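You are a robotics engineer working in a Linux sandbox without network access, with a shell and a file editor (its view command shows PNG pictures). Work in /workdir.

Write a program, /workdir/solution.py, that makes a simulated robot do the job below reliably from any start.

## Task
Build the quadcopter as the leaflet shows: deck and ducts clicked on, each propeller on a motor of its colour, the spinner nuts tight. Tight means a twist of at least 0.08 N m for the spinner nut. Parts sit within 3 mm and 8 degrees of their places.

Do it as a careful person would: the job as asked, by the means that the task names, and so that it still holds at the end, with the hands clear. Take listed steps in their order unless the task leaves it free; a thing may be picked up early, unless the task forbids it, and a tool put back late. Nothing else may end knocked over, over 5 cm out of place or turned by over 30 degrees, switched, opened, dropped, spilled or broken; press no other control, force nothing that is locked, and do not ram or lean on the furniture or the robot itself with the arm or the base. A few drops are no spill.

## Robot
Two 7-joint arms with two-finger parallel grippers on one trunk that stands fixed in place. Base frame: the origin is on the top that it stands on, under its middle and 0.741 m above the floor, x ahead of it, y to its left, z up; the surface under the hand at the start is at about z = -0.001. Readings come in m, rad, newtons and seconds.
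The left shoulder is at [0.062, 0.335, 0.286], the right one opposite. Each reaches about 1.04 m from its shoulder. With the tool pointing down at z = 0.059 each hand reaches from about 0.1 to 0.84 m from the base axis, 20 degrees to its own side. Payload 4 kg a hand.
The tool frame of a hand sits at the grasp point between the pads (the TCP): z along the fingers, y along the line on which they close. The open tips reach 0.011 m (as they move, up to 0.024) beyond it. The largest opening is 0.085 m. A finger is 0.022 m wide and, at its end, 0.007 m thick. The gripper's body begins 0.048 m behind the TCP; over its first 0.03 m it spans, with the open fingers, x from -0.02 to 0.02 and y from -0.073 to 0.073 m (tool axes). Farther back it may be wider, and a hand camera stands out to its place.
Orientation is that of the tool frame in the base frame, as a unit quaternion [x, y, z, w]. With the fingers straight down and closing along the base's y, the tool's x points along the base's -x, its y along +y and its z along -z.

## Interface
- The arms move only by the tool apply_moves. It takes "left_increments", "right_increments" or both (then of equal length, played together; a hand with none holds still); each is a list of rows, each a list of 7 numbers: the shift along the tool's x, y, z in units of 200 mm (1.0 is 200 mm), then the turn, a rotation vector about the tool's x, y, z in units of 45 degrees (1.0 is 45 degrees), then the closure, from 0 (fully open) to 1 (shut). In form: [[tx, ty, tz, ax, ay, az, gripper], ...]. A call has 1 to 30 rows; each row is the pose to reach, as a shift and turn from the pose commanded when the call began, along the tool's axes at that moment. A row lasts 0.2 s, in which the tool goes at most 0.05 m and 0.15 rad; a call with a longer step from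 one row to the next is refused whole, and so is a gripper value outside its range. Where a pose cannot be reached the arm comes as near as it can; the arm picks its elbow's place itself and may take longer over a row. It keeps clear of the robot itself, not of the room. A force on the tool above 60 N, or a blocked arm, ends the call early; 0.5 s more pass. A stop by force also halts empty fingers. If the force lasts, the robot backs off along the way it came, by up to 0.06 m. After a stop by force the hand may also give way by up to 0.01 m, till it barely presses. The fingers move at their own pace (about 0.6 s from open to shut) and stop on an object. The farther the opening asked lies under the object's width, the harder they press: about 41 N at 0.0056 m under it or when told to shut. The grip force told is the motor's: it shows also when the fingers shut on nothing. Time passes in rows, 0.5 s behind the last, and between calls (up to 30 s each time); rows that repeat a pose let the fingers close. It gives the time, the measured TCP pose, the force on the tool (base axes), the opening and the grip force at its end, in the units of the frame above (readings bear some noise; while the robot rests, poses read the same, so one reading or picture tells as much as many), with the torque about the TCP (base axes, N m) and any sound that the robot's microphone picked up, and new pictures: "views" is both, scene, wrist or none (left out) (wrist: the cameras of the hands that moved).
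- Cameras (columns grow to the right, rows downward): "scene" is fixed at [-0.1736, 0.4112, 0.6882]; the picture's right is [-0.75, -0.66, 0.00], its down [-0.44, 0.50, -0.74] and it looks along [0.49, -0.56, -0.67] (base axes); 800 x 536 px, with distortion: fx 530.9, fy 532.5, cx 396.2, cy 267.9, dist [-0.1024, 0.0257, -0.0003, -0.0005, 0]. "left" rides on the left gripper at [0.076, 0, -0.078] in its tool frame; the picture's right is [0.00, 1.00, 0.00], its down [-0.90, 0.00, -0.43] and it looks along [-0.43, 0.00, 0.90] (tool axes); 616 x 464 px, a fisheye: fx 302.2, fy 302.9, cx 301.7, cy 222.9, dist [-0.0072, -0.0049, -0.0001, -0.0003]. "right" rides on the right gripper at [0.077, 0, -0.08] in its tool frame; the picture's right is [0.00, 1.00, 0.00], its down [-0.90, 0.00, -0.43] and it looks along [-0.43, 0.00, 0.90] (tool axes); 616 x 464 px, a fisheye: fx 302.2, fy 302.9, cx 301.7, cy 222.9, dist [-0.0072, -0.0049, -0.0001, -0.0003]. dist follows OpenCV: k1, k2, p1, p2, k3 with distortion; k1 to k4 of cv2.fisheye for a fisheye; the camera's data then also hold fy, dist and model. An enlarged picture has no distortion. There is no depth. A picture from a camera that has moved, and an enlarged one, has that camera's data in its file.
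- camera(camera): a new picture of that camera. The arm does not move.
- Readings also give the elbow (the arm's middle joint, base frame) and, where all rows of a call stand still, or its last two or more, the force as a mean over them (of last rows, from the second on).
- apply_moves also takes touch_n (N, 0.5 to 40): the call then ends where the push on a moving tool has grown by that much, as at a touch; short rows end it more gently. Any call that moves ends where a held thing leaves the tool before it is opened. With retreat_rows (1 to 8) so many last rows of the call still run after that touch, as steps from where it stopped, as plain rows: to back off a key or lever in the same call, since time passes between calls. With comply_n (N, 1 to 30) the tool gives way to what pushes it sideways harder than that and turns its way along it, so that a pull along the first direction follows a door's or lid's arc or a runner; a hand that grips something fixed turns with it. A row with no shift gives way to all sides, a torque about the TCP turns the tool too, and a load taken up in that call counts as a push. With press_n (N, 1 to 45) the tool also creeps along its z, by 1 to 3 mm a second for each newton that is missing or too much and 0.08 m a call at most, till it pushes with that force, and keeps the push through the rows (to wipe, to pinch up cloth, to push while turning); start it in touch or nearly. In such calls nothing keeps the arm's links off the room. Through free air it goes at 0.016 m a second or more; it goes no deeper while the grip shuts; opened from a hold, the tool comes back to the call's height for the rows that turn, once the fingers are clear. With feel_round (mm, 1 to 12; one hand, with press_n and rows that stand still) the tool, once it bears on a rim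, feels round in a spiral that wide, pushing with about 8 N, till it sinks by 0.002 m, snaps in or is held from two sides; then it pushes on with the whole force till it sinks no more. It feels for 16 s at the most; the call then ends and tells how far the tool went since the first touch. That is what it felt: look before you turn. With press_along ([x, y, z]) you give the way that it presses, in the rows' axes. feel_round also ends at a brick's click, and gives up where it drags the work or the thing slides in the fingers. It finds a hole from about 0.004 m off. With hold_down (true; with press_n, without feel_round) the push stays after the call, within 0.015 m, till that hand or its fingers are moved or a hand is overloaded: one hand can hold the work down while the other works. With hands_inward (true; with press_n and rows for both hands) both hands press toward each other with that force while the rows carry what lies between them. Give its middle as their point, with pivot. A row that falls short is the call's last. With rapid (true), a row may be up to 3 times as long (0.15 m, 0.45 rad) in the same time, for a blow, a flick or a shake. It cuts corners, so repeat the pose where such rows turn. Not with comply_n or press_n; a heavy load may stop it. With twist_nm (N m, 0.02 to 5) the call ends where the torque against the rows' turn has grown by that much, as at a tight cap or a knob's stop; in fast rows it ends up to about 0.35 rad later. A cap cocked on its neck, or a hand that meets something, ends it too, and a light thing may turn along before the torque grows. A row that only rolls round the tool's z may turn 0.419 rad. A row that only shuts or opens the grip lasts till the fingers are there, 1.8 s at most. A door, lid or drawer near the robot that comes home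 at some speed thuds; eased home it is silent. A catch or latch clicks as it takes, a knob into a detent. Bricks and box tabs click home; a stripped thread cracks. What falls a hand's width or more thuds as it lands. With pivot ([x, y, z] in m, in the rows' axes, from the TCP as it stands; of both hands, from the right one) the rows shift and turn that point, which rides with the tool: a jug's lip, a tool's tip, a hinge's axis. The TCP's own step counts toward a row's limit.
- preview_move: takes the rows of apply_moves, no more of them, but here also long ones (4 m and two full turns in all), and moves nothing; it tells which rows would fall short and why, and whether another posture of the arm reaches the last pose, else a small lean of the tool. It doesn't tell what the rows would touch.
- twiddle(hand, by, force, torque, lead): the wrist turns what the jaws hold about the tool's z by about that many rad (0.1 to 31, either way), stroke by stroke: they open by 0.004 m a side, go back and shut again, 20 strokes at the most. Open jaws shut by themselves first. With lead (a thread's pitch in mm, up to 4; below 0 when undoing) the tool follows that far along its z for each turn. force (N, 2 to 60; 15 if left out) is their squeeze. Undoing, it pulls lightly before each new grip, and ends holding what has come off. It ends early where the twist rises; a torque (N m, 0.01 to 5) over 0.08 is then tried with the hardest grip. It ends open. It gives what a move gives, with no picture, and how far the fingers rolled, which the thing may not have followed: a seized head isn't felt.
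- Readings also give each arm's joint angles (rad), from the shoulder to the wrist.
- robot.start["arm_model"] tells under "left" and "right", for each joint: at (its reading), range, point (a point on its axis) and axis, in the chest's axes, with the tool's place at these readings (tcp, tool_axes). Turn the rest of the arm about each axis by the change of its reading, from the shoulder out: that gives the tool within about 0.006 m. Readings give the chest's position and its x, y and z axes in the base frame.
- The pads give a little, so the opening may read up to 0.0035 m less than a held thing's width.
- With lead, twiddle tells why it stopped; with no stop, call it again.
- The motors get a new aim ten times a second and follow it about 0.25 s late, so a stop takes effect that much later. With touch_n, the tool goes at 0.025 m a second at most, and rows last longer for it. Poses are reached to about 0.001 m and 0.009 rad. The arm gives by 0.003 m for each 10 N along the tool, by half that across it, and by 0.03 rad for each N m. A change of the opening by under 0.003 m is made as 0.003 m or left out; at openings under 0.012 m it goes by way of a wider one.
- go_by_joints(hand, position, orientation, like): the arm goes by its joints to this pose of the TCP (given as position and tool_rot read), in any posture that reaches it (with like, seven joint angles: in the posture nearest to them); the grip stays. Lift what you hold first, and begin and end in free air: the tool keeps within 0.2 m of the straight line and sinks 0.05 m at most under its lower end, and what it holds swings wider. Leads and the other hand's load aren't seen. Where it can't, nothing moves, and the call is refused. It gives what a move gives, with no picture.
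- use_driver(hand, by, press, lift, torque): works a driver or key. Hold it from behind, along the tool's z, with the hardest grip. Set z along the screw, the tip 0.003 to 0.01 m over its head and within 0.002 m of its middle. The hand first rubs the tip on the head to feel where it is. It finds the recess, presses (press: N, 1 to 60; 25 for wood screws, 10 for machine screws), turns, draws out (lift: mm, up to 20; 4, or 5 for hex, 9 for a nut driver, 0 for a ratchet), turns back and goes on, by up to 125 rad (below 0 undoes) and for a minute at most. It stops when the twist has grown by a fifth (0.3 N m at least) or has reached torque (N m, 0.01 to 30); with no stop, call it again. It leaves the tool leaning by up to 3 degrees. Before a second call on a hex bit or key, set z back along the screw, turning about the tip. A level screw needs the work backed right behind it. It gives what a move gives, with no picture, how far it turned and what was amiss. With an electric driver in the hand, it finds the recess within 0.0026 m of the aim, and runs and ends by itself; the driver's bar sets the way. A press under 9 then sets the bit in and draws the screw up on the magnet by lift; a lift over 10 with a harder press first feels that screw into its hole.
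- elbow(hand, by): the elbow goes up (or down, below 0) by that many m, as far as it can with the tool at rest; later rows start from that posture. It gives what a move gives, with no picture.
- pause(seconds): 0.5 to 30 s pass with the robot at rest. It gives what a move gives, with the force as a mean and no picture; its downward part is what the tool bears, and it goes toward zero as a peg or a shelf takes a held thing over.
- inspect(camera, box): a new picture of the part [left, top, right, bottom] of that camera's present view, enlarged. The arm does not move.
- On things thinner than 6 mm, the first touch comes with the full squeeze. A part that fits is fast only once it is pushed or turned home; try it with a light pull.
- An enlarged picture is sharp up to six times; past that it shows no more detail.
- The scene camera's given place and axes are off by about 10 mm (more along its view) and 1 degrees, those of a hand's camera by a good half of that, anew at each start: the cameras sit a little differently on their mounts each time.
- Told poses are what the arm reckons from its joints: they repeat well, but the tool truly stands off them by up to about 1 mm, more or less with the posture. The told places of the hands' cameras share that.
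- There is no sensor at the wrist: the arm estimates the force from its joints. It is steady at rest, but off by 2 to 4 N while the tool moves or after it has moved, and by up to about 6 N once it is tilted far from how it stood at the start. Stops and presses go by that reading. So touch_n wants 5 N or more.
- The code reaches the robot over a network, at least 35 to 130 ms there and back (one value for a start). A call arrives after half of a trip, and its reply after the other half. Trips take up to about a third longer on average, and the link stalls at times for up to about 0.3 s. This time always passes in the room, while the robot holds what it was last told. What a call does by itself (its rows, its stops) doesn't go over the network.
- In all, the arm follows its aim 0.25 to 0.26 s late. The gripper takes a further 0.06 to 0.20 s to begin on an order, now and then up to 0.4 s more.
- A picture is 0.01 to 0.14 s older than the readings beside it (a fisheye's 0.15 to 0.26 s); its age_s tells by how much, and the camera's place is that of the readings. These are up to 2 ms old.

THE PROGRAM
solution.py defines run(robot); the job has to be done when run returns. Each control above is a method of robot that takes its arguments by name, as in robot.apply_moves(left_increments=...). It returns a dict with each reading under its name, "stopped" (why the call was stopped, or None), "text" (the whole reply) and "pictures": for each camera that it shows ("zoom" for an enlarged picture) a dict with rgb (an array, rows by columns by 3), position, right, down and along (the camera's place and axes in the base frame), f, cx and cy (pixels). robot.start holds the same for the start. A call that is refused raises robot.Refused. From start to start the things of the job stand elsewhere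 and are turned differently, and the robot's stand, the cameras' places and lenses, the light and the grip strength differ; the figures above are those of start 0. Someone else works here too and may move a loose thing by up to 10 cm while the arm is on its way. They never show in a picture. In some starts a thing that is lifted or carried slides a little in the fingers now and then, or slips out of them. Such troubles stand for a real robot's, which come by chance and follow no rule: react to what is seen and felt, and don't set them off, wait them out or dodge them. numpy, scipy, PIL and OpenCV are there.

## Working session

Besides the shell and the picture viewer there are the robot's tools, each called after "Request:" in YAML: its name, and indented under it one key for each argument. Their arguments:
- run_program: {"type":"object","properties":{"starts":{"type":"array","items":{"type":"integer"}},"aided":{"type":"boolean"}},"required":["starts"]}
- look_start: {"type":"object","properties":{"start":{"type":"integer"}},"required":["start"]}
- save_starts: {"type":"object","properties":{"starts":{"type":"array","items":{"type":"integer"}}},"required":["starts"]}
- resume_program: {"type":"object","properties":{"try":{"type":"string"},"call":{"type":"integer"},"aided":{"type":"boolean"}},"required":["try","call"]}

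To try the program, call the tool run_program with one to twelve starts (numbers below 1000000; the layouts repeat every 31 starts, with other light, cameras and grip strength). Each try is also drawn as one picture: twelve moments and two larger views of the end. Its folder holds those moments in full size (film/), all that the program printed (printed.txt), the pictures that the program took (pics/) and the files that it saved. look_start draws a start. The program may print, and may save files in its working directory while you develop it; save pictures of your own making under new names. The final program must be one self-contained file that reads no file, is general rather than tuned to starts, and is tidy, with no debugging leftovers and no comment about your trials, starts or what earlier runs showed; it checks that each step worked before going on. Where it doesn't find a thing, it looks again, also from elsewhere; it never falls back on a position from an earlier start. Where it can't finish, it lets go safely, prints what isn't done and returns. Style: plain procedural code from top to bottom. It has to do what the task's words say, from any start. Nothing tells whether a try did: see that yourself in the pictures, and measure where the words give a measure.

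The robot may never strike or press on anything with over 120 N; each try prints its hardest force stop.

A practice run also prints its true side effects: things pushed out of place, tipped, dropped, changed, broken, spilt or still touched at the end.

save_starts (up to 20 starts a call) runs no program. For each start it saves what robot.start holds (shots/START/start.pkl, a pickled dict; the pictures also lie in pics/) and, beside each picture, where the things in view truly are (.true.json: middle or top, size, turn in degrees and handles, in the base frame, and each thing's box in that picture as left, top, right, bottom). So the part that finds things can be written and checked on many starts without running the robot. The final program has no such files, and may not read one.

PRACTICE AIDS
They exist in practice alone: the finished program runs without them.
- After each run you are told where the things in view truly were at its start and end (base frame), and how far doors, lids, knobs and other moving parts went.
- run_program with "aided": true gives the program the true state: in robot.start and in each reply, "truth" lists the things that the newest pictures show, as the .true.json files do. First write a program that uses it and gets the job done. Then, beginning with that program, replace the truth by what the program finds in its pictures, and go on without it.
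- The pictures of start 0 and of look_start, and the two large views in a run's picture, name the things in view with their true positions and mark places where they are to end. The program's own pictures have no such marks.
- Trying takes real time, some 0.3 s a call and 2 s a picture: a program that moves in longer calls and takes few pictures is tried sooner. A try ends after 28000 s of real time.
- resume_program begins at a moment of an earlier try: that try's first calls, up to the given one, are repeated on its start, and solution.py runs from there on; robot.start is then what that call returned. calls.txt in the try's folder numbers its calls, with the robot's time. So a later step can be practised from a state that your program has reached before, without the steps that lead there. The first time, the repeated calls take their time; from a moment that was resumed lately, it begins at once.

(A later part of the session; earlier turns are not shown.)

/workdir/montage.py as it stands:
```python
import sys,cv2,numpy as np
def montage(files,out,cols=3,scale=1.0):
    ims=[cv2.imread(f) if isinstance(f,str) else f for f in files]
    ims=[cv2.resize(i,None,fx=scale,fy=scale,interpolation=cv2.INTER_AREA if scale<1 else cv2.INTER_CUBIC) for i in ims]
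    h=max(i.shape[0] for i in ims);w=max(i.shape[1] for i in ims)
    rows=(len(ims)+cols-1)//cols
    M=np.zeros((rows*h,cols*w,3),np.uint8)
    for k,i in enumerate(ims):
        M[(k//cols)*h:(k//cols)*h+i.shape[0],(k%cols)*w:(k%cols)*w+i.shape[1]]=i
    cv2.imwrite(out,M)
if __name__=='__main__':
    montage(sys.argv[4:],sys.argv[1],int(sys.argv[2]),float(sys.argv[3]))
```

View /workdir/tmp/m.png

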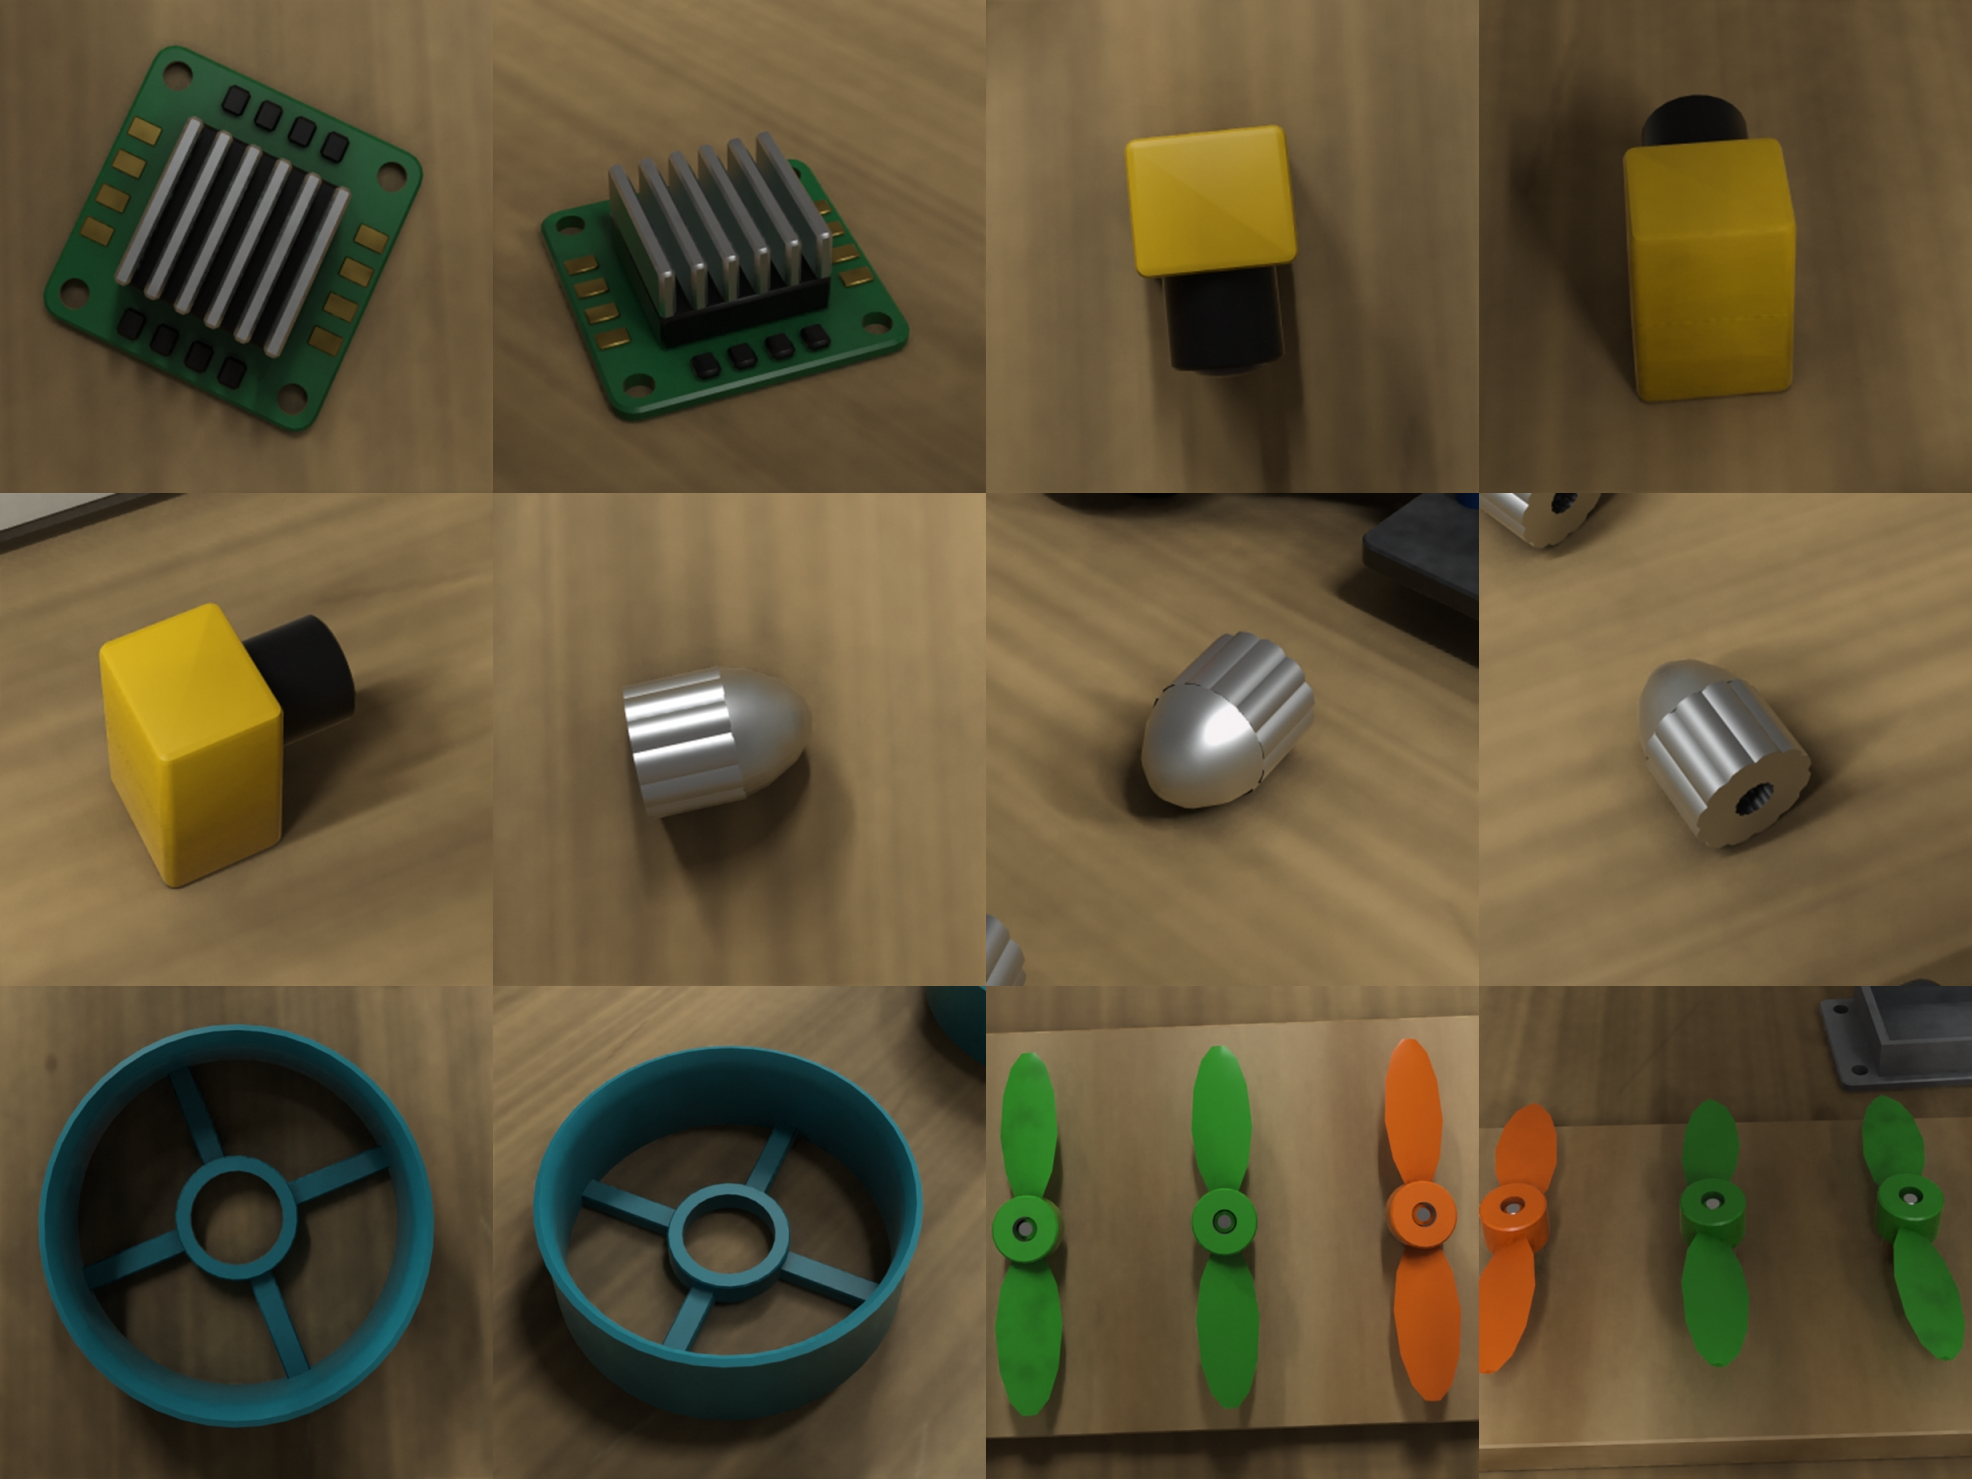

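View /workdir/tmp/m2.png

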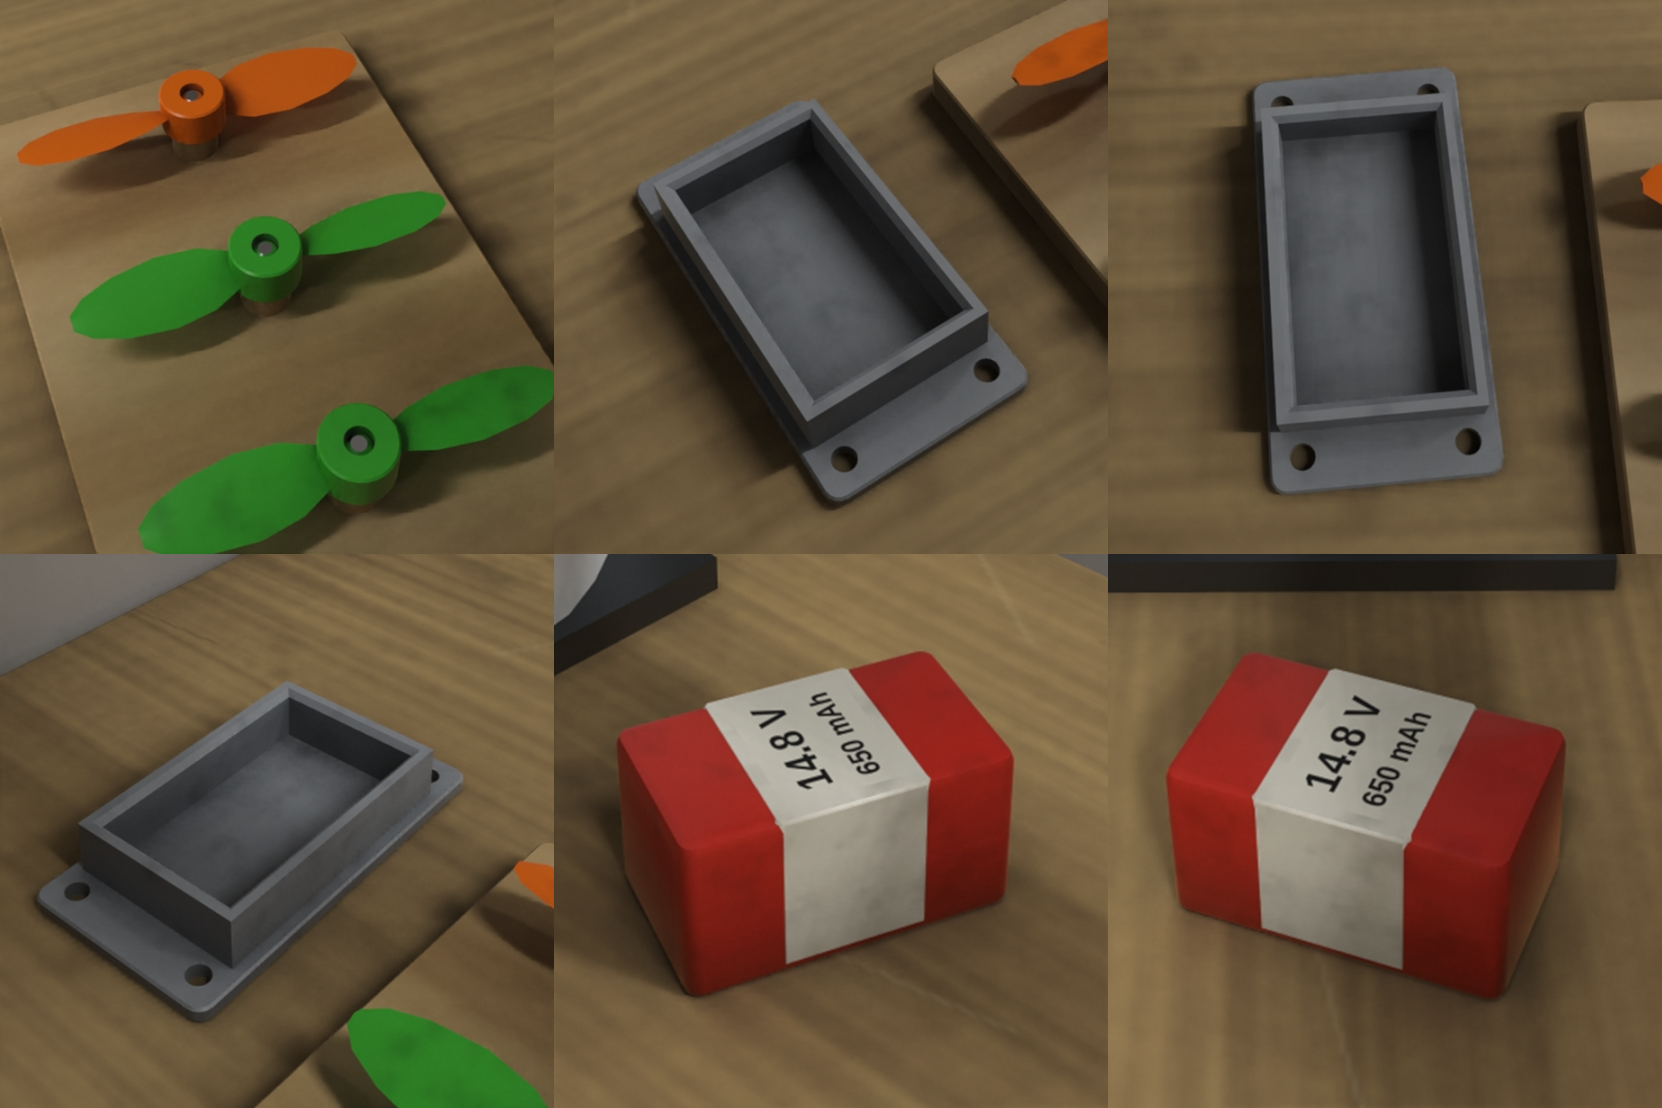

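View /workdir/runs/005_start2/film.png

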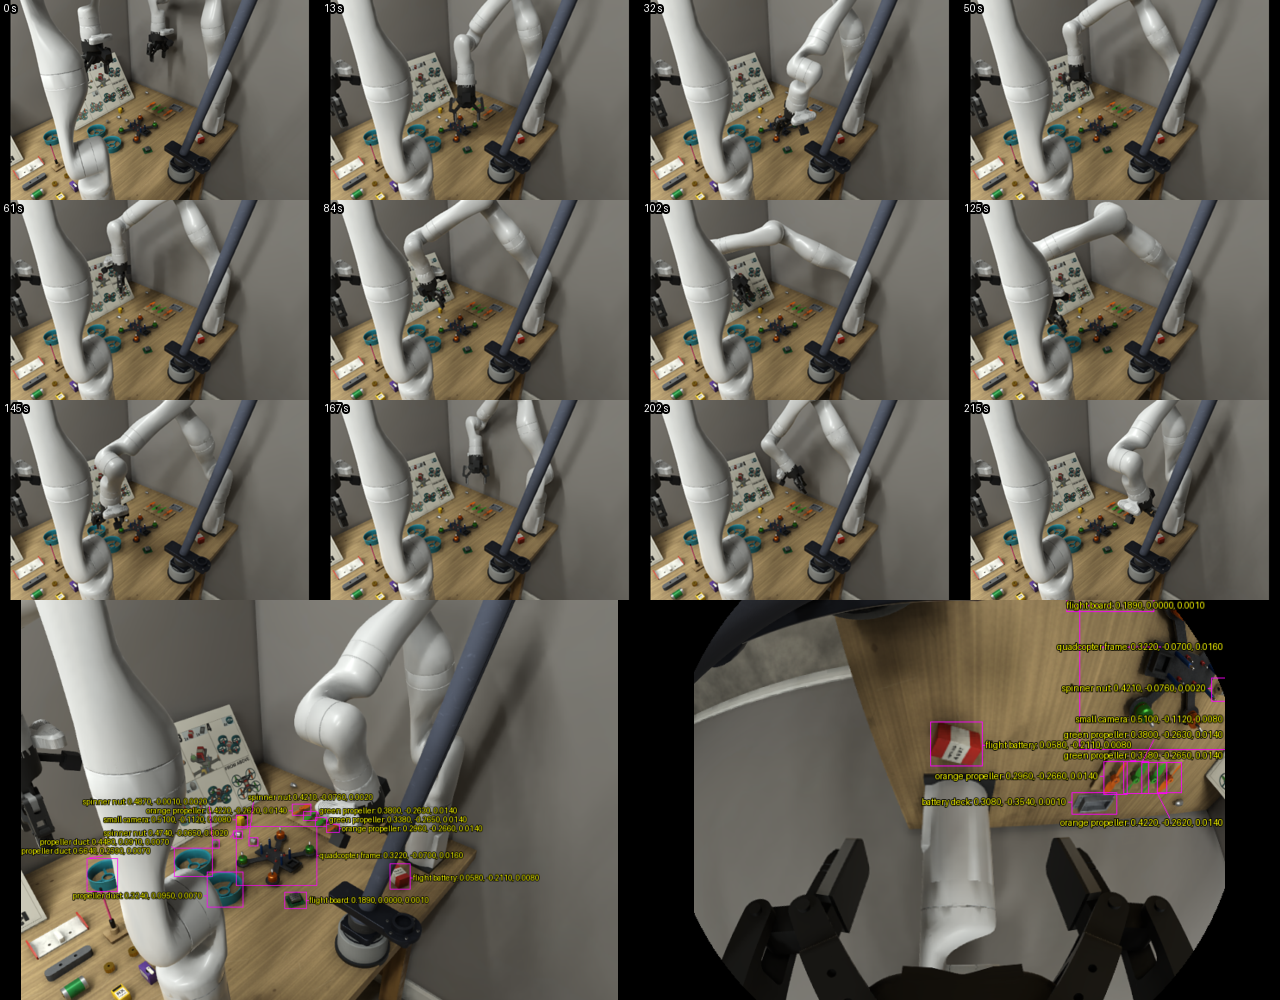

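```bash
cd /workdir; cat > ba.py <<'E'
import pickle,cv2,numpy as np
from scipy.spatial.transform import Rotation as Rot
from scipy.optimize import least_squares
D=[d for d in pickle.load(open('runs/004_start2/data.pkl','rb'))['data'] if d['k']==0]
D+=[d for d in pickle.load(open('runs/005_start2/data.pkl','rb'))['data'] if d['k']==0 and d['name'] in('spinner nut','green propeller')]
def cam(pic,x):
    C=np.array([pic['right'],pic['down'],pic['along']]).T
    return pic['position']+C@x[:3]*1e-3,C@Rot.from_rotvec(x[3:6]*1e-3).as_matrix()
res=0.0004;x0,y0=0.1,-0.45;W,H=1200,1600
def homog(pic,x,z):
    c,C=cam(pic,x);K=np.array([[pic['f'],0,pic['cx']],[0,pic['f'],pic['cy']],[0,0,1]])
    return K@C.T@np.array([[res,0,x0-c[0]],[0,res,y0-c[1]],[0,0,z-c[2]]])
sift=cv2.SIFT_create(contrastThreshold=0.01,edgeThreshold=8)
F=[]
for d in D:
    g=np.log(cv2.cvtColor(d['pic']['rgb'],cv2.COLOR_RGB2GRAY).astype(np.float32)+20)
    g=np.clip(128+1200*(g-cv2.GaussianBlur(g,(0,0),8)),0,255).astype(np.uint8)
    Hm=homog(d['pic'],np.zeros(6),-0.006)
    o=cv2.warpPerspective(g,Hm,(W,H),flags=cv2.WARP_INVERSE_MAP|cv2.INTER_CUBIC)
    hsv=cv2.cvtColor(d['pic']['rgb'],cv2.COLOR_RGB2HSV);m=((hsv[...,0]>14)&(hsv[...,0]<25)&(hsv[...,1]>70)&(hsv[...,1]<170)).astype(np.uint8)
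    m=cv2.erode(cv2.warpPerspective(m,Hm,(W,H),flags=cv2.WARP_INVERSE_MAP),np.ones((31,31)))
    k,de=sift.detectAndCompute(o,m);P=np.array([a.pt for a in k])
    F.append((P,de,cv2.perspectiveTransform(P[None],Hm)[0]))
M=[]
for i in range(len(D)):
  for j in range(i):
    mm=[a for a,b in cv2.BFMatcher().knnMatch(F[i][1],F[j][1],k=2) if a.distance<0.75*b.distance]
    a=np.array([m.queryIdx for m in mm],int);b=np.array([m.trainIdx for m in mm],int)
    ok=np.linalg.norm(F[i][0][a]-F[j][0][b],axis=1)<60;a,b=a[ok],b[ok]
    if len(a)<15: continue
    _,inl=cv2.findHomography(F[i][0][a],F[j][0][b],cv2.RANSAC,1.0);inl=inl[:,0]>0
    if inl.sum()>12:M.append((i,j,F[i][2][a[inl]],F[j][2][b[inl]]))
print(len(M),[len(m[2]) for m in M][:30])
def ground(pic,x,u,dx):
    c,C=cam(pic,x);c=c+dx[:3]*1e-3;C=Rot.from_rotvec(dx[3:]*1e-3).as_matrix()@C
    r=np.c_[(u-[pic['cx'],pic['cy']])/pic['f']/(1+x[9]*1e-3),np.ones(len(u))]@C.T
    n=np.array([x[7]*1e-3,x[8]*1e-3,1])
    return (c+r*((x[6]*1e-3-(c-[0.32,-0.07,0])@n)/(r@n))[:,None])[:,:2]*1e3
def f(x,per):
    dx=x[10:].reshape(-1,6) if per else np.zeros((len(D),6))
    return np.concatenate([(ground(D[i]['pic'],x,a,dx[i])-ground(D[j]['pic'],x,b,dx[j])).ravel() for i,j,a,b in M]+[x[10:]*0.2])
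r=least_squares(f,np.zeros(10),args=(False,),loss='soft_l1',f_scale=0.3);print(r.x.round(2),r.fun.std())
r=least_squares(f,np.r_[r.x,np.zeros(6*len(D))],args=(True,),loss='soft_l1',f_scale=0.3,max_nfev=15);print(r.x[:10].round(2),r.fun.std());print(r.x[10:].reshape(-1,6).round(2))
E
time python3 ba.py
```

```text
169 [162, 250, 225, 89, 130, 150, 324, 245, 344, 150, 164, 77, 131, 98, 201, 233, 80, 137, 52, 261, 203, 169, 112, 117, 47, 150, 81, 91, 153, 87]
[-2.78  1.07  1.33  4.88  4.63  2.71 -6.55 -0.85 -0.01  1.16] 0.260487813670516
[ 1.0700e+00 -3.6650e+01  1.9785e+02  4.5400e+00  3.7500e+00  2.8500e+00
  9.3400e+00 -1.9000e-01  2.9000e-01  7.4000e-01] 0.5040620549979826
[[ 5.3370e+01  4.4600e+00 -9.3500e+00 -6.2000e-01 -2.0000e-01  3.1000e-01]
 [ 5.1100e+01  8.2300e+00 -8.5600e+00  3.0000e-01  4.2000e-01 -7.0000e-02]
 [ 5.0750e+01  6.5100e+00 -9.0700e+00 -4.0000e-02 -1.1000e-01 -1.2000e-01]
 [ 4.7860e+01  3.2900e+00 -8.2100e+00  3.1000e-01  2.2000e-01 -2.7000e-01]
 [ 4.9610e+01  5.8400e+00 -8.9700e+00  4.2000e-01  4.0000e-02 -2.0000e-02]
 [ 5.2180e+01  9.9000e-01 -8.3500e+00 -1.5000e-01 -3.1000e-01  3.6000e-01]
 [ 5.2350e+01  3.0100e+00 -9.2600e+00 -9.0000e-02 -4.4000e-01  2.1000e-01]
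 [-3.1590e+01  9.3800e+00  1.1670e+01 -3.1000e-01 -6.0000e-02 -1.2000e-01]
 [-2.9990e+01  9.9500e+00  1.0040e+01  3.2000e-01  7.0000e-02  4.0000e-02]
 [-3.2600e+01  1.1700e+01  1.0670e+01 -2.7000e-01  1.0000e-02  2.0000e-02]
 [-3.2790e+01  1.2550e+01  9.7300e+00  6.0000e-02  8.0000e-02 -7.0000e-02]
 [-3.5210e+01  1.2370e+01  9.7400e+00 -2.0000e-01  2.9000e-01  5.0000e-02]
 [-3.5530e+01  9.3300e+00  1.0090e+01  1.3000e-01  1.8000e-01  1.7000e-01]
 [ 3.6700e+00  1.6962e+02  1.0400e+00 -2.0000e-02  1.6000e-01 -2.5000e-01]
 [ 3.9600e+00  1.7024e+02  7.1000e-01  1.8000e-01  3.1000e-01  1.6000e-01]
 [ 2.7600e+00  1.7214e+02  7.8000e-01  4.0000e-02 -1.3000e-01  2.1000e-01]
 [ 2.3900e+00  1.7292e+02 -6.7000e-01 -2.8000e-01 -3.0000e-01 -2.3000e-01]
 [ 1.4000e-01  1.7252e+02 -2.1000e-01  1.6000e-01 -1.6000e-01 -1.1000e-01]
 [-2.7000e-01  1.6964e+02  4.1000e-01  1.6000e-01  5.0000e-02 -2.5000e-01]]
real	0m58.020s
user	1m31.971s
sys	0m1.259s
```

```bash
cd /workdir; cat > dev0.py <<'E'
import pickle,cv2,numpy as np
from scipy.spatial.transform import Rotation as Rot
np.set_printoptions(suppress=True,precision=2,linewidth=160)
X=np.array([-2.78,1.07,1.33,4.88,4.63,2.71])
def view(pic):
    C=np.array([pic['right'],pic['down'],pic['along']]).T
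    T=np.eye(4);T[:3,3]=pic['position']*1e3+C@X[:3];T[:3,:3]=(Rot.from_matrix(C)*Rot.from_rotvec(X[3:]*1e-3)).as_matrix()
    v=dict(pic);v['pose']=T;return v
A=[view(d['pic']) for d in pickle.load(open('runs/004_start2/data.pkl','rb'))['data']]
B=[view(d['pic']) for d in pickle.load(open('runs/005_start2/data.pkl','rb'))['data']]
def tri(obs):
    M=np.zeros((3,3));b=np.zeros(3)
    for v,u,w in obs:
        r=v['pose'][:3,:3]@[(u-v['cx'])/v['f'],(w-v['cy'])/v['f'],1];r/=np.linalg.norm(r);Q=np.eye(3)-np.outer(r,r);M+=Q;b+=Q@v['pose'][:3,3]
    return np.linalg.solve(M,b)
def loc(p,c,yaw): return Rot.from_euler('z',-yaw,degrees=True).apply(p-np.array([c[0],c[1],-6.4]))
E
python3 - <<'E'
from dev0 import *
def t(name,*o): print(name,loc(tri([(A[i],u%616,v%616) for i,u,v in o]),(322,-70),-86))
t('so1',(1,708,251),(3,203,825),(7,1775,932))
t('so2',(1,726,427),(3,95,946),(7,1647,831))
t('so3',(1,1107,222),(3,499,1042),(7,1512,1137))
t('so4',(1,1114,401),(3,387,1134),(7,1388,1068))
t('so1 shoulder',(1,713,253),(3,205,803),(7,1771,910))
t('p1',(1,828,249),(3,296,830),(7,1687,926))
t('p2',(1,841,413),(3,190,940),(7,1563,832))
t('p3',(1,991,238),(3,421,923),(7,1576,1016))
t('p4',(1,1001,403),(3,313,1022),(7,1455,938))
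t('p1 red top',(1,829,252),(3,296,803),(7,1682,897))
t('shaft1',(0,166,163),(2,1572,134),(6,1137,1004))
t('shaft2',(0,440,145),(2,1769,329),(6,967,1111))
t('shaft3',(0,203,523),(2,1351,411),(6,869,778))
t('shaft4',(0,449,506),(2,1535,508),(6,716,977))
t('motor1 top',(0,174,177),(2,1570,121),(6,1127,975))
t('motor3 top',(0,209,513),(2,1361,383),(6,873,748))
t('sock corner a',(1,1143,242),(7,1397,1134),(3,517,973))
t('sock corner b',(1,1146,380),(7,1314,1076),(3,423,1059))
t('sock corner c',(3,501,1119),(7,1388,996),(0,463,366))
t('plate corner',(1,636,236),(3,143,634),(0,179,306))
def t(name,c,yaw,sc,*o): 
    w=616*sc
    print(name,loc(tri([(B[i],615-(u%round(w))/sc,615-(v%round(w))/sc) for i,u,v in o]),c,yaw))
a=((189,0),155,0.8)
t('hole',*a,(1,177,76),(7,638,385)); t('hole',*a,(1,391,176),(7,638,385)); t('hole',*a,(1,292,398),(7,638,385));t('hole',*a,(1,74,293),(7,638,385))
a=((308,-354),-85,0.9)
t('hole',*a,(57,845,459),(59,1302,457),(61,77,891));t('hole',*a,(57,986,370),(59,1468,441),(61,198,975))
t('corner',*a,(57,812,423),(59,1278,415),(61,79,825));t('corner',*a,(57,988,314),(59,1489,398),(61,231,925));t('corner',*a,(57,814,100),(59,1458,91),(61,433,750))
t('floor',*a,(57,810,148),(59,1434,128))
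E
```

```text
so1 [15.19 38.15 42.9 ]
so2 [-14.84  38.23  42.81]
so3 [ 15.12 -30.08  42.31]
so4 [-15.03 -29.95  42.64]
so1 shoulder [15.39 38.25 36.72]
p1 [15.59 19.25 23.16]
p2 [-15.05  19.39  22.7 ]
p3 [ 15.58 -11.32  22.35]
p4 [-15.06 -11.19  22.6 ]
p1 red top [15.66 19.4  14.29]
shaft1 [69.05 50.14 40.53]
shaft2 [ 68.54 -50.61  40.23]
shaft3 [-68.07  50.42  42.08]
shaft4 [-68.45 -50.23  40.57]
motor1 top [68.48 50.37 24.11]
motor3 top [-68.72  50.96  23.15]
sock corner a [ 11.51 -44.67  22.21]
sock corner b [-13.73 -42.66  24.35]
sock corner c [-11.   -59.19   9.37]
plate corner [21.25 57.1  11.13]
hole [  0.31 -13.19  -2.4 ]
hole [-15.78 -15.72   1.96]
hole [-12.49  15.18 -27.92]
hole [  6.3   19.97 -37.15]
hole [15.46 33.72  3.08]
hole [-14.5   33.6    2.88]
corner [18.67 28.58 13.2 ]
corner [-18.09  28.52  12.62]
corner [-18.57 -29.79  14.01]
floor [-14.6  -27.17   2.85]
```

```bash
cd /workdir; mkdir -p src; cat > src/a_head.py <<'E'
"""Builds the quadcopter of the leaflet with two arms.

Every part has a small solid model. A part is found by its colour, measured by fitting the model's
edges to enlarged pictures, measured again in the hand, set on the frame and checked there.
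Lengths are in mm and angles in rad; a pose is a 4 x 4 matrix.
"""
import itertools

import cv2
import numpy as np
from scipy import ndimage
from scipy.optimize import least_squares
from scipy.spatial.transform import Rotation

PI = np.pi
DEG = PI / 180
X, Y, Z = np.eye(3)
HANDS = ("left", "right")


# ---------------------------------------------------------------- poses

def unit(v):
    return v / (np.linalg.norm(v, axis=-1, keepdims=True) + 1e-12)


def shift(x=0.0, y=0.0, z=0.0):
    pose = np.eye(4)
    pose[:3, 3] = x, y, z
    return pose


def turn(rotvec):
    pose = np.eye(4)
    pose[:3, :3] = cv2.Rodrigues(np.asarray(rotvec, float))[0]
    return pose


def inverse(pose):
    back = np.eye(4)
    back[:3, :3] = pose[:3, :3].T
    back[:3, 3] = -pose[:3, :3].T @ pose[:3, 3]
    return back


def apply(pose, points):
    return np.asarray(points, float) @ pose[:3, :3].T + pose[:3, 3]


def rotvec_of(pose):
    return Rotation.from_matrix(pose[:3, :3]).as_rotvec()


def yaw_of(pose):
    return np.arctan2(pose[1, 0], pose[0, 0])


def wrap(angle, period=2 * PI):
    return (angle + period / 2) % period - period / 2


def angle_between(a, b):
    return np.arccos(np.clip(unit(a) @ unit(b), -1, 1))


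def gap(a, b):
    """The distance and the angle between two poses."""
    return np.linalg.norm(a[:3, 3] - b[:3, 3]), np.linalg.norm(rotvec_of(inverse(a) @ b))


def nudged(pose, motion):
    """The pose shifted by motion[:3] and turned about its origin by motion[3:], in base axes."""
    moved = turn(motion[3:]) @ pose
    moved[:3, 3] = pose[:3, 3] + motion[:3]
    return moved

E
cat > src/b_shapes.py <<'E'

# ---------------------------------------------------------------- solid models

def new_model():
    return {"solids": [], "edges": [], "limbs": [], "patches": []}


def outline(sx, sy, corner, pitch):
    """Points round a rectangle with rounded corners, and their outward normals."""
    points, normals = [], []
    core = np.array([sx / 2 - corner, sy / 2 - corner, 0])
    arc = max(3, round(corner * PI / 2 / pitch)) if corner > 1.3 else 0
    for k in range(4):
        normal = np.round([np.cos(k * PI / 2), np.sin(k * PI / 2), 0])
        along = np.cross(Z, normal)
        count = int(2 * abs(core @ along) / pitch + 0.3)
        for t in (np.arange(count) + 0.5) / max(count, 1) * 2 - 1:
            points.append(core * (normal + t * along) + corner * normal)
            normals.append(normal)
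        for a in (k + (np.arange(arc) + 0.5) / max(arc, 1)) * PI / 2:
            normals.append(np.array([np.cos(a), np.sin(a), 0]))
            points.append(core * (normal + along) + corner * normals[-1])
    return np.array(points), np.array(normals)


def add_edge(model, at, point, side_a, side_b, fillet=0.0):
    """One sample of the edge between two faces with the normals side_a and side_b."""
    core = apply(at, point - fillet * (side_a + side_b))
    model["edges"].append(np.r_[core, at[:3, :3] @ side_a, at[:3, :3] @ side_b, fillet])


def add_loop(model, at, sx, sy, corner, z, up=1, out=1, fillet=0.0, pitch=2.5):
    for point, normal in zip(*outline(sx, sy, corner, pitch)):
        add_edge(model, at, point + z * Z, up * Z, out * normal, fillet)


def add_limb(model, at, centre, radius, slope=0.0):
    """A ring of a smooth surface: it adds to the outline wherever the view grazes it."""
    for side in (-1, 1):
        model["limbs"].append(np.r_[apply(at, centre), at[:3, 2], radius, slope, side])


def add_solid(model, at, sx, sy, corner, z0, z1, wall=1e3):
    model["solids"].append((inverse(at), sx / 2 - corner, sy / 2 - corner, corner, z0, z1, wall))


def add_patch(model, at, point, normal, colour):
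    model["patches"].append(np.r_[apply(at, point), at[:3, :3] @ normal, COLOURS.index(colour)])


def add_prism(model, at, sx, sy, corner, z0, z1, colour=None, wall=1e3, fillet=0.0, pitch=2.5):
    """An upright prism with rounded corners; with a wall it is hollow."""
    add_solid(model, at, sx, sy, corner, z0 + 0.6 * fillet, z1 - 0.6 * fillet, wall)
    for z, up in ((z0, -1), (z1, 1)):
        add_loop(model, at, sx, sy, corner, z, up, 1, fillet, pitch)
        if wall < sx:
            add_loop(model, at, sx - 2 * wall, sy - 2 * wall, max(corner - wall, 0), z, up, -1, 0, pitch)
    count = int((z1 - z0 - 2 * fillet) / min(pitch, 2.5) + 0.3)
    levels = z0 + fillet + (np.arange(count) + 0.5) / max(count, 1) * (z1 - z0 - 2 * fillet)
    for i, j in itertools.product((-1, 1), repeat=2) if sx > 2 * corner else [(0, 0)]:
        for z in levels:
            add_limb(model, at, [i * (sx / 2 - corner), j * (sy / 2 - corner), z], corner)
    if colour:
        for point, normal in zip(*outline(sx, sy, corner, 2 * pitch)):
            add_patch(model, at, point + (z0 + z1) / 2 * Z, normal, colour)
            add_patch(model, at, point + z1 * Z - min(wall / 2, 1.5, sx / 8) * normal, Z, colour)
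            if wall < sx:
                add_patch(model, at, point + (z0 + z1) / 2 * Z - wall * normal, -normal, colour)


def add_round(model, at, diameter, z0, z1, colour=None, **more):
    add_prism(model, at, diameter, diameter, diameter / 2, z0, z1, colour, **more)


def finished(model):
    for key, width in (("edges", 10), ("limbs", 9), ("patches", 7)):
        model[key] = np.array(model[key]).reshape(-1, width)
    return model


def hidden(points, eye, bodies):
    """Which points are covered, seen from the eye, by the bodies (pairs of model and pose)."""
    covered = np.zeros(len(points), bool)
    steps = np.linspace(0, 1, 9)
    for model, pose in bodies:
        local = apply(inverse(pose), np.vstack([points, eye]))
        for at, hx, hy, corner, z0, z1, wall in model["solids"]:
            p = apply(at, local)
            p, ray = p[:-1], p[-1] - p[:-1]
            ends = (np.array([[z0], [z1]]) - p[:, 2]) / (ray[:, 2] + 1e-9)
            t0, t1 = np.clip(ends.min(0), 0, 1), np.clip(ends.max(0), 0, 1)
            t = t0[:, None] + (t1 - t0)[:, None] * steps
            dx = np.abs(p[:, :1] + t * ray[:, :1]) - hx
            dy = np.abs(p[:, 1:2] + t * ray[:, 1:2]) - hy
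            depth = corner - np.hypot(np.maximum(dx, 0), np.maximum(dy, 0)) - np.minimum(np.maximum(dx, dy), 0)
            covered |= (t1 > t0) & (depth.max(1) > 0) & (depth.min(1) < wall)
    return covered


def all_contours(model, eye):
    """Every contour sample in the model's axes: place, normal across the view, way out, and if it faces the eye."""
    edges, limbs = model["edges"], model["limbs"]
    core, a, b, fillet = edges[:, :3], edges[:, 3:6], edges[:, 6:9], edges[:, 9:]
    ray = unit(eye - core)
    facing_a, facing_b = (a * ray).sum(1), (b * ray).sum(1)
    normal = unit(np.cross(np.cross(a, b), ray))
    normal *= np.where((normal * (a + b)).sum(1) < 0, -1, 1)[:, None]
    crease = (facing_a > 0) & (facing_b > 0)
    out = np.where(crease[:, None], unit(a + b), normal)
    facing = (np.maximum(facing_a, facing_b) > 0) & ~(crease & (np.minimum(facing_a, facing_b) < 0.1))
    centre, axis, radius, slope, side = limbs[:, :3], limbs[:, 3:6], limbs[:, 6:7], limbs[:, 7:8], limbs[:, 8:]
    height = ((eye - centre) * axis).sum(1, keepdims=True)
    across = eye - centre - height * axis
    cos = (radius - slope * height) / (np.linalg.norm(across, axis=1, keepdims=True) + 1e-9)
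    sin = side * np.sqrt(np.clip(1 - cos ** 2, 0, 1))
    radial = cos * unit(across) + sin * np.cross(axis, unit(across))
    limb_normal = unit(radial + slope * axis)
    return (np.vstack([core + fillet * out, centre + radius * radial]), np.vstack([normal, limb_normal]),
            np.vstack([out, limb_normal]), np.r_[facing, np.abs(cos[:, 0]) < 0.9])


def contours(model, pose, view, others=()):
    """The contour samples that a view can see, and their normals, in the base frame."""
    eye = view["pose"][:3, 3]
    points, normals, out, facing = all_contours(model, apply(inverse(pose), eye))
    probes = apply(pose, (points + 0.25 * out)[facing])
    points, normals = apply(pose, points[facing]), normals[facing] @ pose[:3, :3].T
    seen = in_picture(view, project(view, points), 6)
    seen &= ~hidden(probes + 0.5 * unit(eye - probes), eye, [(model, pose), *others, *view["bodies"]])
    return points[seen], normals[seen]

E
cat > src/d_vision.py <<'E'

# ---------------------------------------------------------------- pictures

def project(view, points):
    local = (points - view["pose"][:3, 3]) @ view["pose"][:3, :3]
    x, y, z = local[..., 0], local[..., 1], local[..., 2]
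    if view.get("model") == "fisheye":
        r = np.hypot(x, y) + 1e-9
        theta = np.arctan2(r, z)
        scale = theta * np.polyval([*view["dist"][::-1], 1], np.minimum(theta, 1.5) ** 2) / r
    else:
        scale = 1 / np.maximum(z, 1e-3)
    return np.stack([view["cx"] + view["f"] * x * scale, view["cy"] + view.get("fy", view["f"]) * y * scale], -1)


def in_picture(view, pixels, margin=0):
    rows, columns = view["rgb"].shape[:2]
    return ((pixels >= margin) & (pixels <= np.array([columns, rows]) - 1 - margin)).all(-1)


def sample(image, pixels):
    """The image at a two-dimensional array of pixels."""
    return cv2.remap(image, np.clip(pixels, -9, 9999).astype(np.float32), None, cv2.INTER_LINEAR,
                     borderMode=cv2.BORDER_REPLICATE)


def edge_offsets(view, points, normals, reach):
    """How far along its normal each contour sample finds an edge, and how clear that edge is (0 to 1)."""
    rays = points - view["pose"][:3, 3]
    pixel = np.median(np.linalg.norm(rays, axis=1)) / view["f"]
    step = max(0.7 * pixel, reach / 12)
    count = int(np.ceil(reach / step)) + 3
    offsets = np.arange(-count, count + 1) * step
    image = cv2.GaussianBlur(view["rgb"].astype(np.float32), (0, 0), max(0.8, 0.7 * step / pixel))
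    line = points[:, None] + offsets[None, :, None] * normals[:, None]
    along = np.cross(normals, unit(rays))[:, None]
    profile = sum(sample(image, project(view, line + k * along)) for k in (-0.3, 0, 0.3)) / 3 + 14
    change = (profile[:, 2:] - profile[:, :-2]) / ndimage.uniform_filter1d(profile, 15, axis=1)[:, 1:-1]
    light = change.mean(2, keepdims=True)
    strength = np.sqrt(light[..., 0] ** 2 + 3 * ((change - light) ** 2).sum(2))
    before, middle, after, offsets = strength[:, :-2], strength[:, 1:-1], strength[:, 2:], offsets[2:-2]
    clear = middle ** 2 / (middle ** 2 + 0.06 ** 2) * (middle > before) * (middle >= after)
    best = np.arange(len(points)), (clear * np.sqrt(middle) * np.exp(-(offsets / reach) ** 2)).argmax(1)
    fine = 0.5 * (before - after)[best] / np.minimum((before + after - 2 * middle)[best], -1e-6)
    return offsets[best[1]] + step * np.clip(fine, -0.5, 0.5), clear[best]

E
cat > geo.py <<'E'
from dev0 import *
XD=X
COLOURS=["green","orange","red","blue","yellow","teal","board","grey","dark"]
for f in('a_head','b_shapes','d_vision'): exec(open(f'/workdir/src/{f}.py').read())
def overlay(v,items,sc=1):
    im=cv2.resize(v['rgb'][:,:,::-1],None,fx=sc,fy=sc,interpolation=cv2.INTER_CUBIC)
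    im=(255*(im/255.)**0.7).astype(np.uint8)
    for m,p in items:
        P,N=contours(m,p,v)
        for u in (project(v,P)+.5)*sc-.5: cv2.circle(im,(int(u[0]*8),int(u[1]*8)),8,(255,0,255),-1,cv2.LINE_AA,3)
    return im
for v in A+B:v['bodies']=[]
def fitgeo(make,par,pose,views,reaches=(2,1.5,1,0.7,0.5,0.4),fix=(),base=np.eye(4),zt=-6.4):
    names=[k for k in par if k not in fix];par=dict(par);pose=np.array(pose,float)
    offs=np.zeros((len(views),3))
    def P_(pose): return shift(pose[0],pose[1],zt+0.00085*(pose[0]-320))@turn(Z*pose[2]*DEG)@base
    for reach in reaches:
        m=make(**par);ms=[make(**{**par,k:par[k]+1e-4}) for k in names]
        Js=[];ss=[];ws=[]
        for vi,v in enumerate(views):
            T=shift(*offs[vi])@P_(pose);eye=v['pose'][:3,3];e=apply(inverse(T),eye)
            p,n,o,f=all_contours(m,e);pr=apply(T,p+.25*o)
            f=f&in_picture(v,project(v,apply(T,p)),6)&~hidden(pr+.5*unit(eye-pr),eye,[(m,T)])
            Pw=apply(T,p[f]);Nw=n[f]@T[:3,:3].T
            s,w=edge_offsets(v,Pw,Nw,reach)
            J=[]
            for mm in ms:
                pp=all_contours(mm,e)[0]
                J.append(((pp-p)[f]*n[f]).sum(1)/1e-4 if len(pp)==len(p) else np.zeros(f.sum()))
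            J=np.clip(np.array(J).T,-50,50)
            Jv=np.zeros((len(s),3*len(views)));Jv[:,3*vi:3*vi+3]=Nw
            Js.append(np.c_[J,Nw[:,:2],np.cross(Pw-T[:3,3],Nw)[:,2]*DEG,Jv]);ss.append(s);ws.append(w)
        J=np.vstack(Js);s=np.concatenate(ss);w0=np.concatenate(ws);x=np.zeros(J.shape[1]);n=len(names)
        pri=np.r_[np.ones(n)*0.3,[1e-3]*3,np.ones(3*len(views))*3];x0=np.r_[np.zeros(n+3),-offs.ravel()]
        for it in range(6):
            w=w0/(1+((s-J@x)/(reach/3))**2)
            x=np.linalg.solve(J.T@(J*w[:,None])+np.diag(pri),J.T@(w*s)+pri*x0)
        for k,d in zip(names,x):par[k]+=d
        pose+=x[n:n+3];offs+=x[n+3:].reshape(-1,3)
    print({k:round(float(v),2) for k,v in par.items()},pose,'rms',np.sqrt((w*(s-J@x)**2).sum()/w.sum()).round(3),'offs',offs.mean(0),offs.std(0))
    m=make(**par)
    return [(m,shift(*o)@P_(pose)) for o in offs]
E
cat > geo_frame.py <<'E'
from geo import *
from montage import montage
def make(px,py,pc,pz0,pz1,mx,my,pad,padz0,padz1,md,mz,mtd,mtz,sd,sz,std,stz,aw,cy,sox,soy,sod,soz,spd,spz,pp,rd,rz,ppd,ppz,ky,kx,kl,kz,kw,bd,bz,mz0):
    m=new_model();I=np.eye(4)
    add_prism(m,I,px,py,pc,pz0,pz1,pitch=4)
    for i,j in itertools.product((-1,1),repeat=2):
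        at=shift(i*mx,j*my)
        add_round(m,at,pad,padz0,padz1,pitch=4);add_round(m,at,bd,padz1,bz);add_round(m,at,md,mz0,mz);add_loop(m,at,mtd,mtd,mtd/2,mtz);add_round(m,at,sd,mtz,sz);add_loop(m,at,std,std,std/2,stz)
        add_prism(m,turn(Z*np.arctan2(j*my,i*mx))@shift(48),56,aw,0,padz0,padz1,pitch=4)
        at=shift(i*sox,cy+j*soy);add_round(m,at,sod,pz1,soz);add_round(m,at,spd,soz,spz)
        at=shift(i*pp,cy+j*pp);add_round(m,at,rd,pz1,rz);add_round(m,at,ppd,rz,ppz)
    add_prism(m,shift(0,ky),kx,kl,0,pz1,kz,wall=kw)
    return finished(m)
par=dict(px=42,py=118,pc=3,pz0=8,pz1=11,mx=68.5,my=50.5,pad=32,padz0=8,padz1=11,md=20,mz=23,mtd=16,mtz=24.5,sd=5,sz=40,std=3,stz=41,aw=14,cy=4,sox=15,soy=34,sod=6.5,soz=37,spd=4,spz=42,pp=15.25,rd=6,rz=15,ppd=3,ppz=22,ky=-46,kx=26,kl=21,kz=20,kw=1.5,bd=21,bz=16,mz0=17.5)
r=fitgeo(make,par,(322,-70,-86),A)
montage([overlay(A[i],[r[i]],1.5) for i in(1,3,6,11)],'tmp/m.png',2)
E
time python3 geo_frame.py
```

```text
{'px': 43.6, 'py': 115.6, 'pc': 2.64, 'pz0': 10.53, 'pz1': 11.89, 'mx': 68.12, 'my': 50.09, 'pad': 33.69, 'padz0': 11.1, 'padz1': 11.31, 'md': 21.81, 'mz': 24.74, 'mtd': 18.47, 'mtz': 27.08, 'sd': 4.56, 'sz': 41.81, 'std': 3.31, 'stz': 42.92, 'aw': 17.15, 'cy': 3.99, 'sox': 15.02, 'soy': 34.08, 'sod': 6.25, 'soz': 37.86, 'spd': 3.74, 'spz': 42.71, 'pp': 15.31, 'rd': 6.17, 'rz': 15.57, 'ppd': 2.77, 'ppz': 22.69, 'ky': -46.07, 'kx': 26.25, 'kl': 21.1, 'kz': 19.85, 'kw': 1.76, 'bd': 21.43, 'bz': 16.58, 'mz0': 16.86} [322.25 -70.17 -86.17] rms 0.128 offs [ 0. -0.  0.] [0.12 0.09 0.09]
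real	0m14.243s
user	0m14.963s
sys	0m0.169s
```

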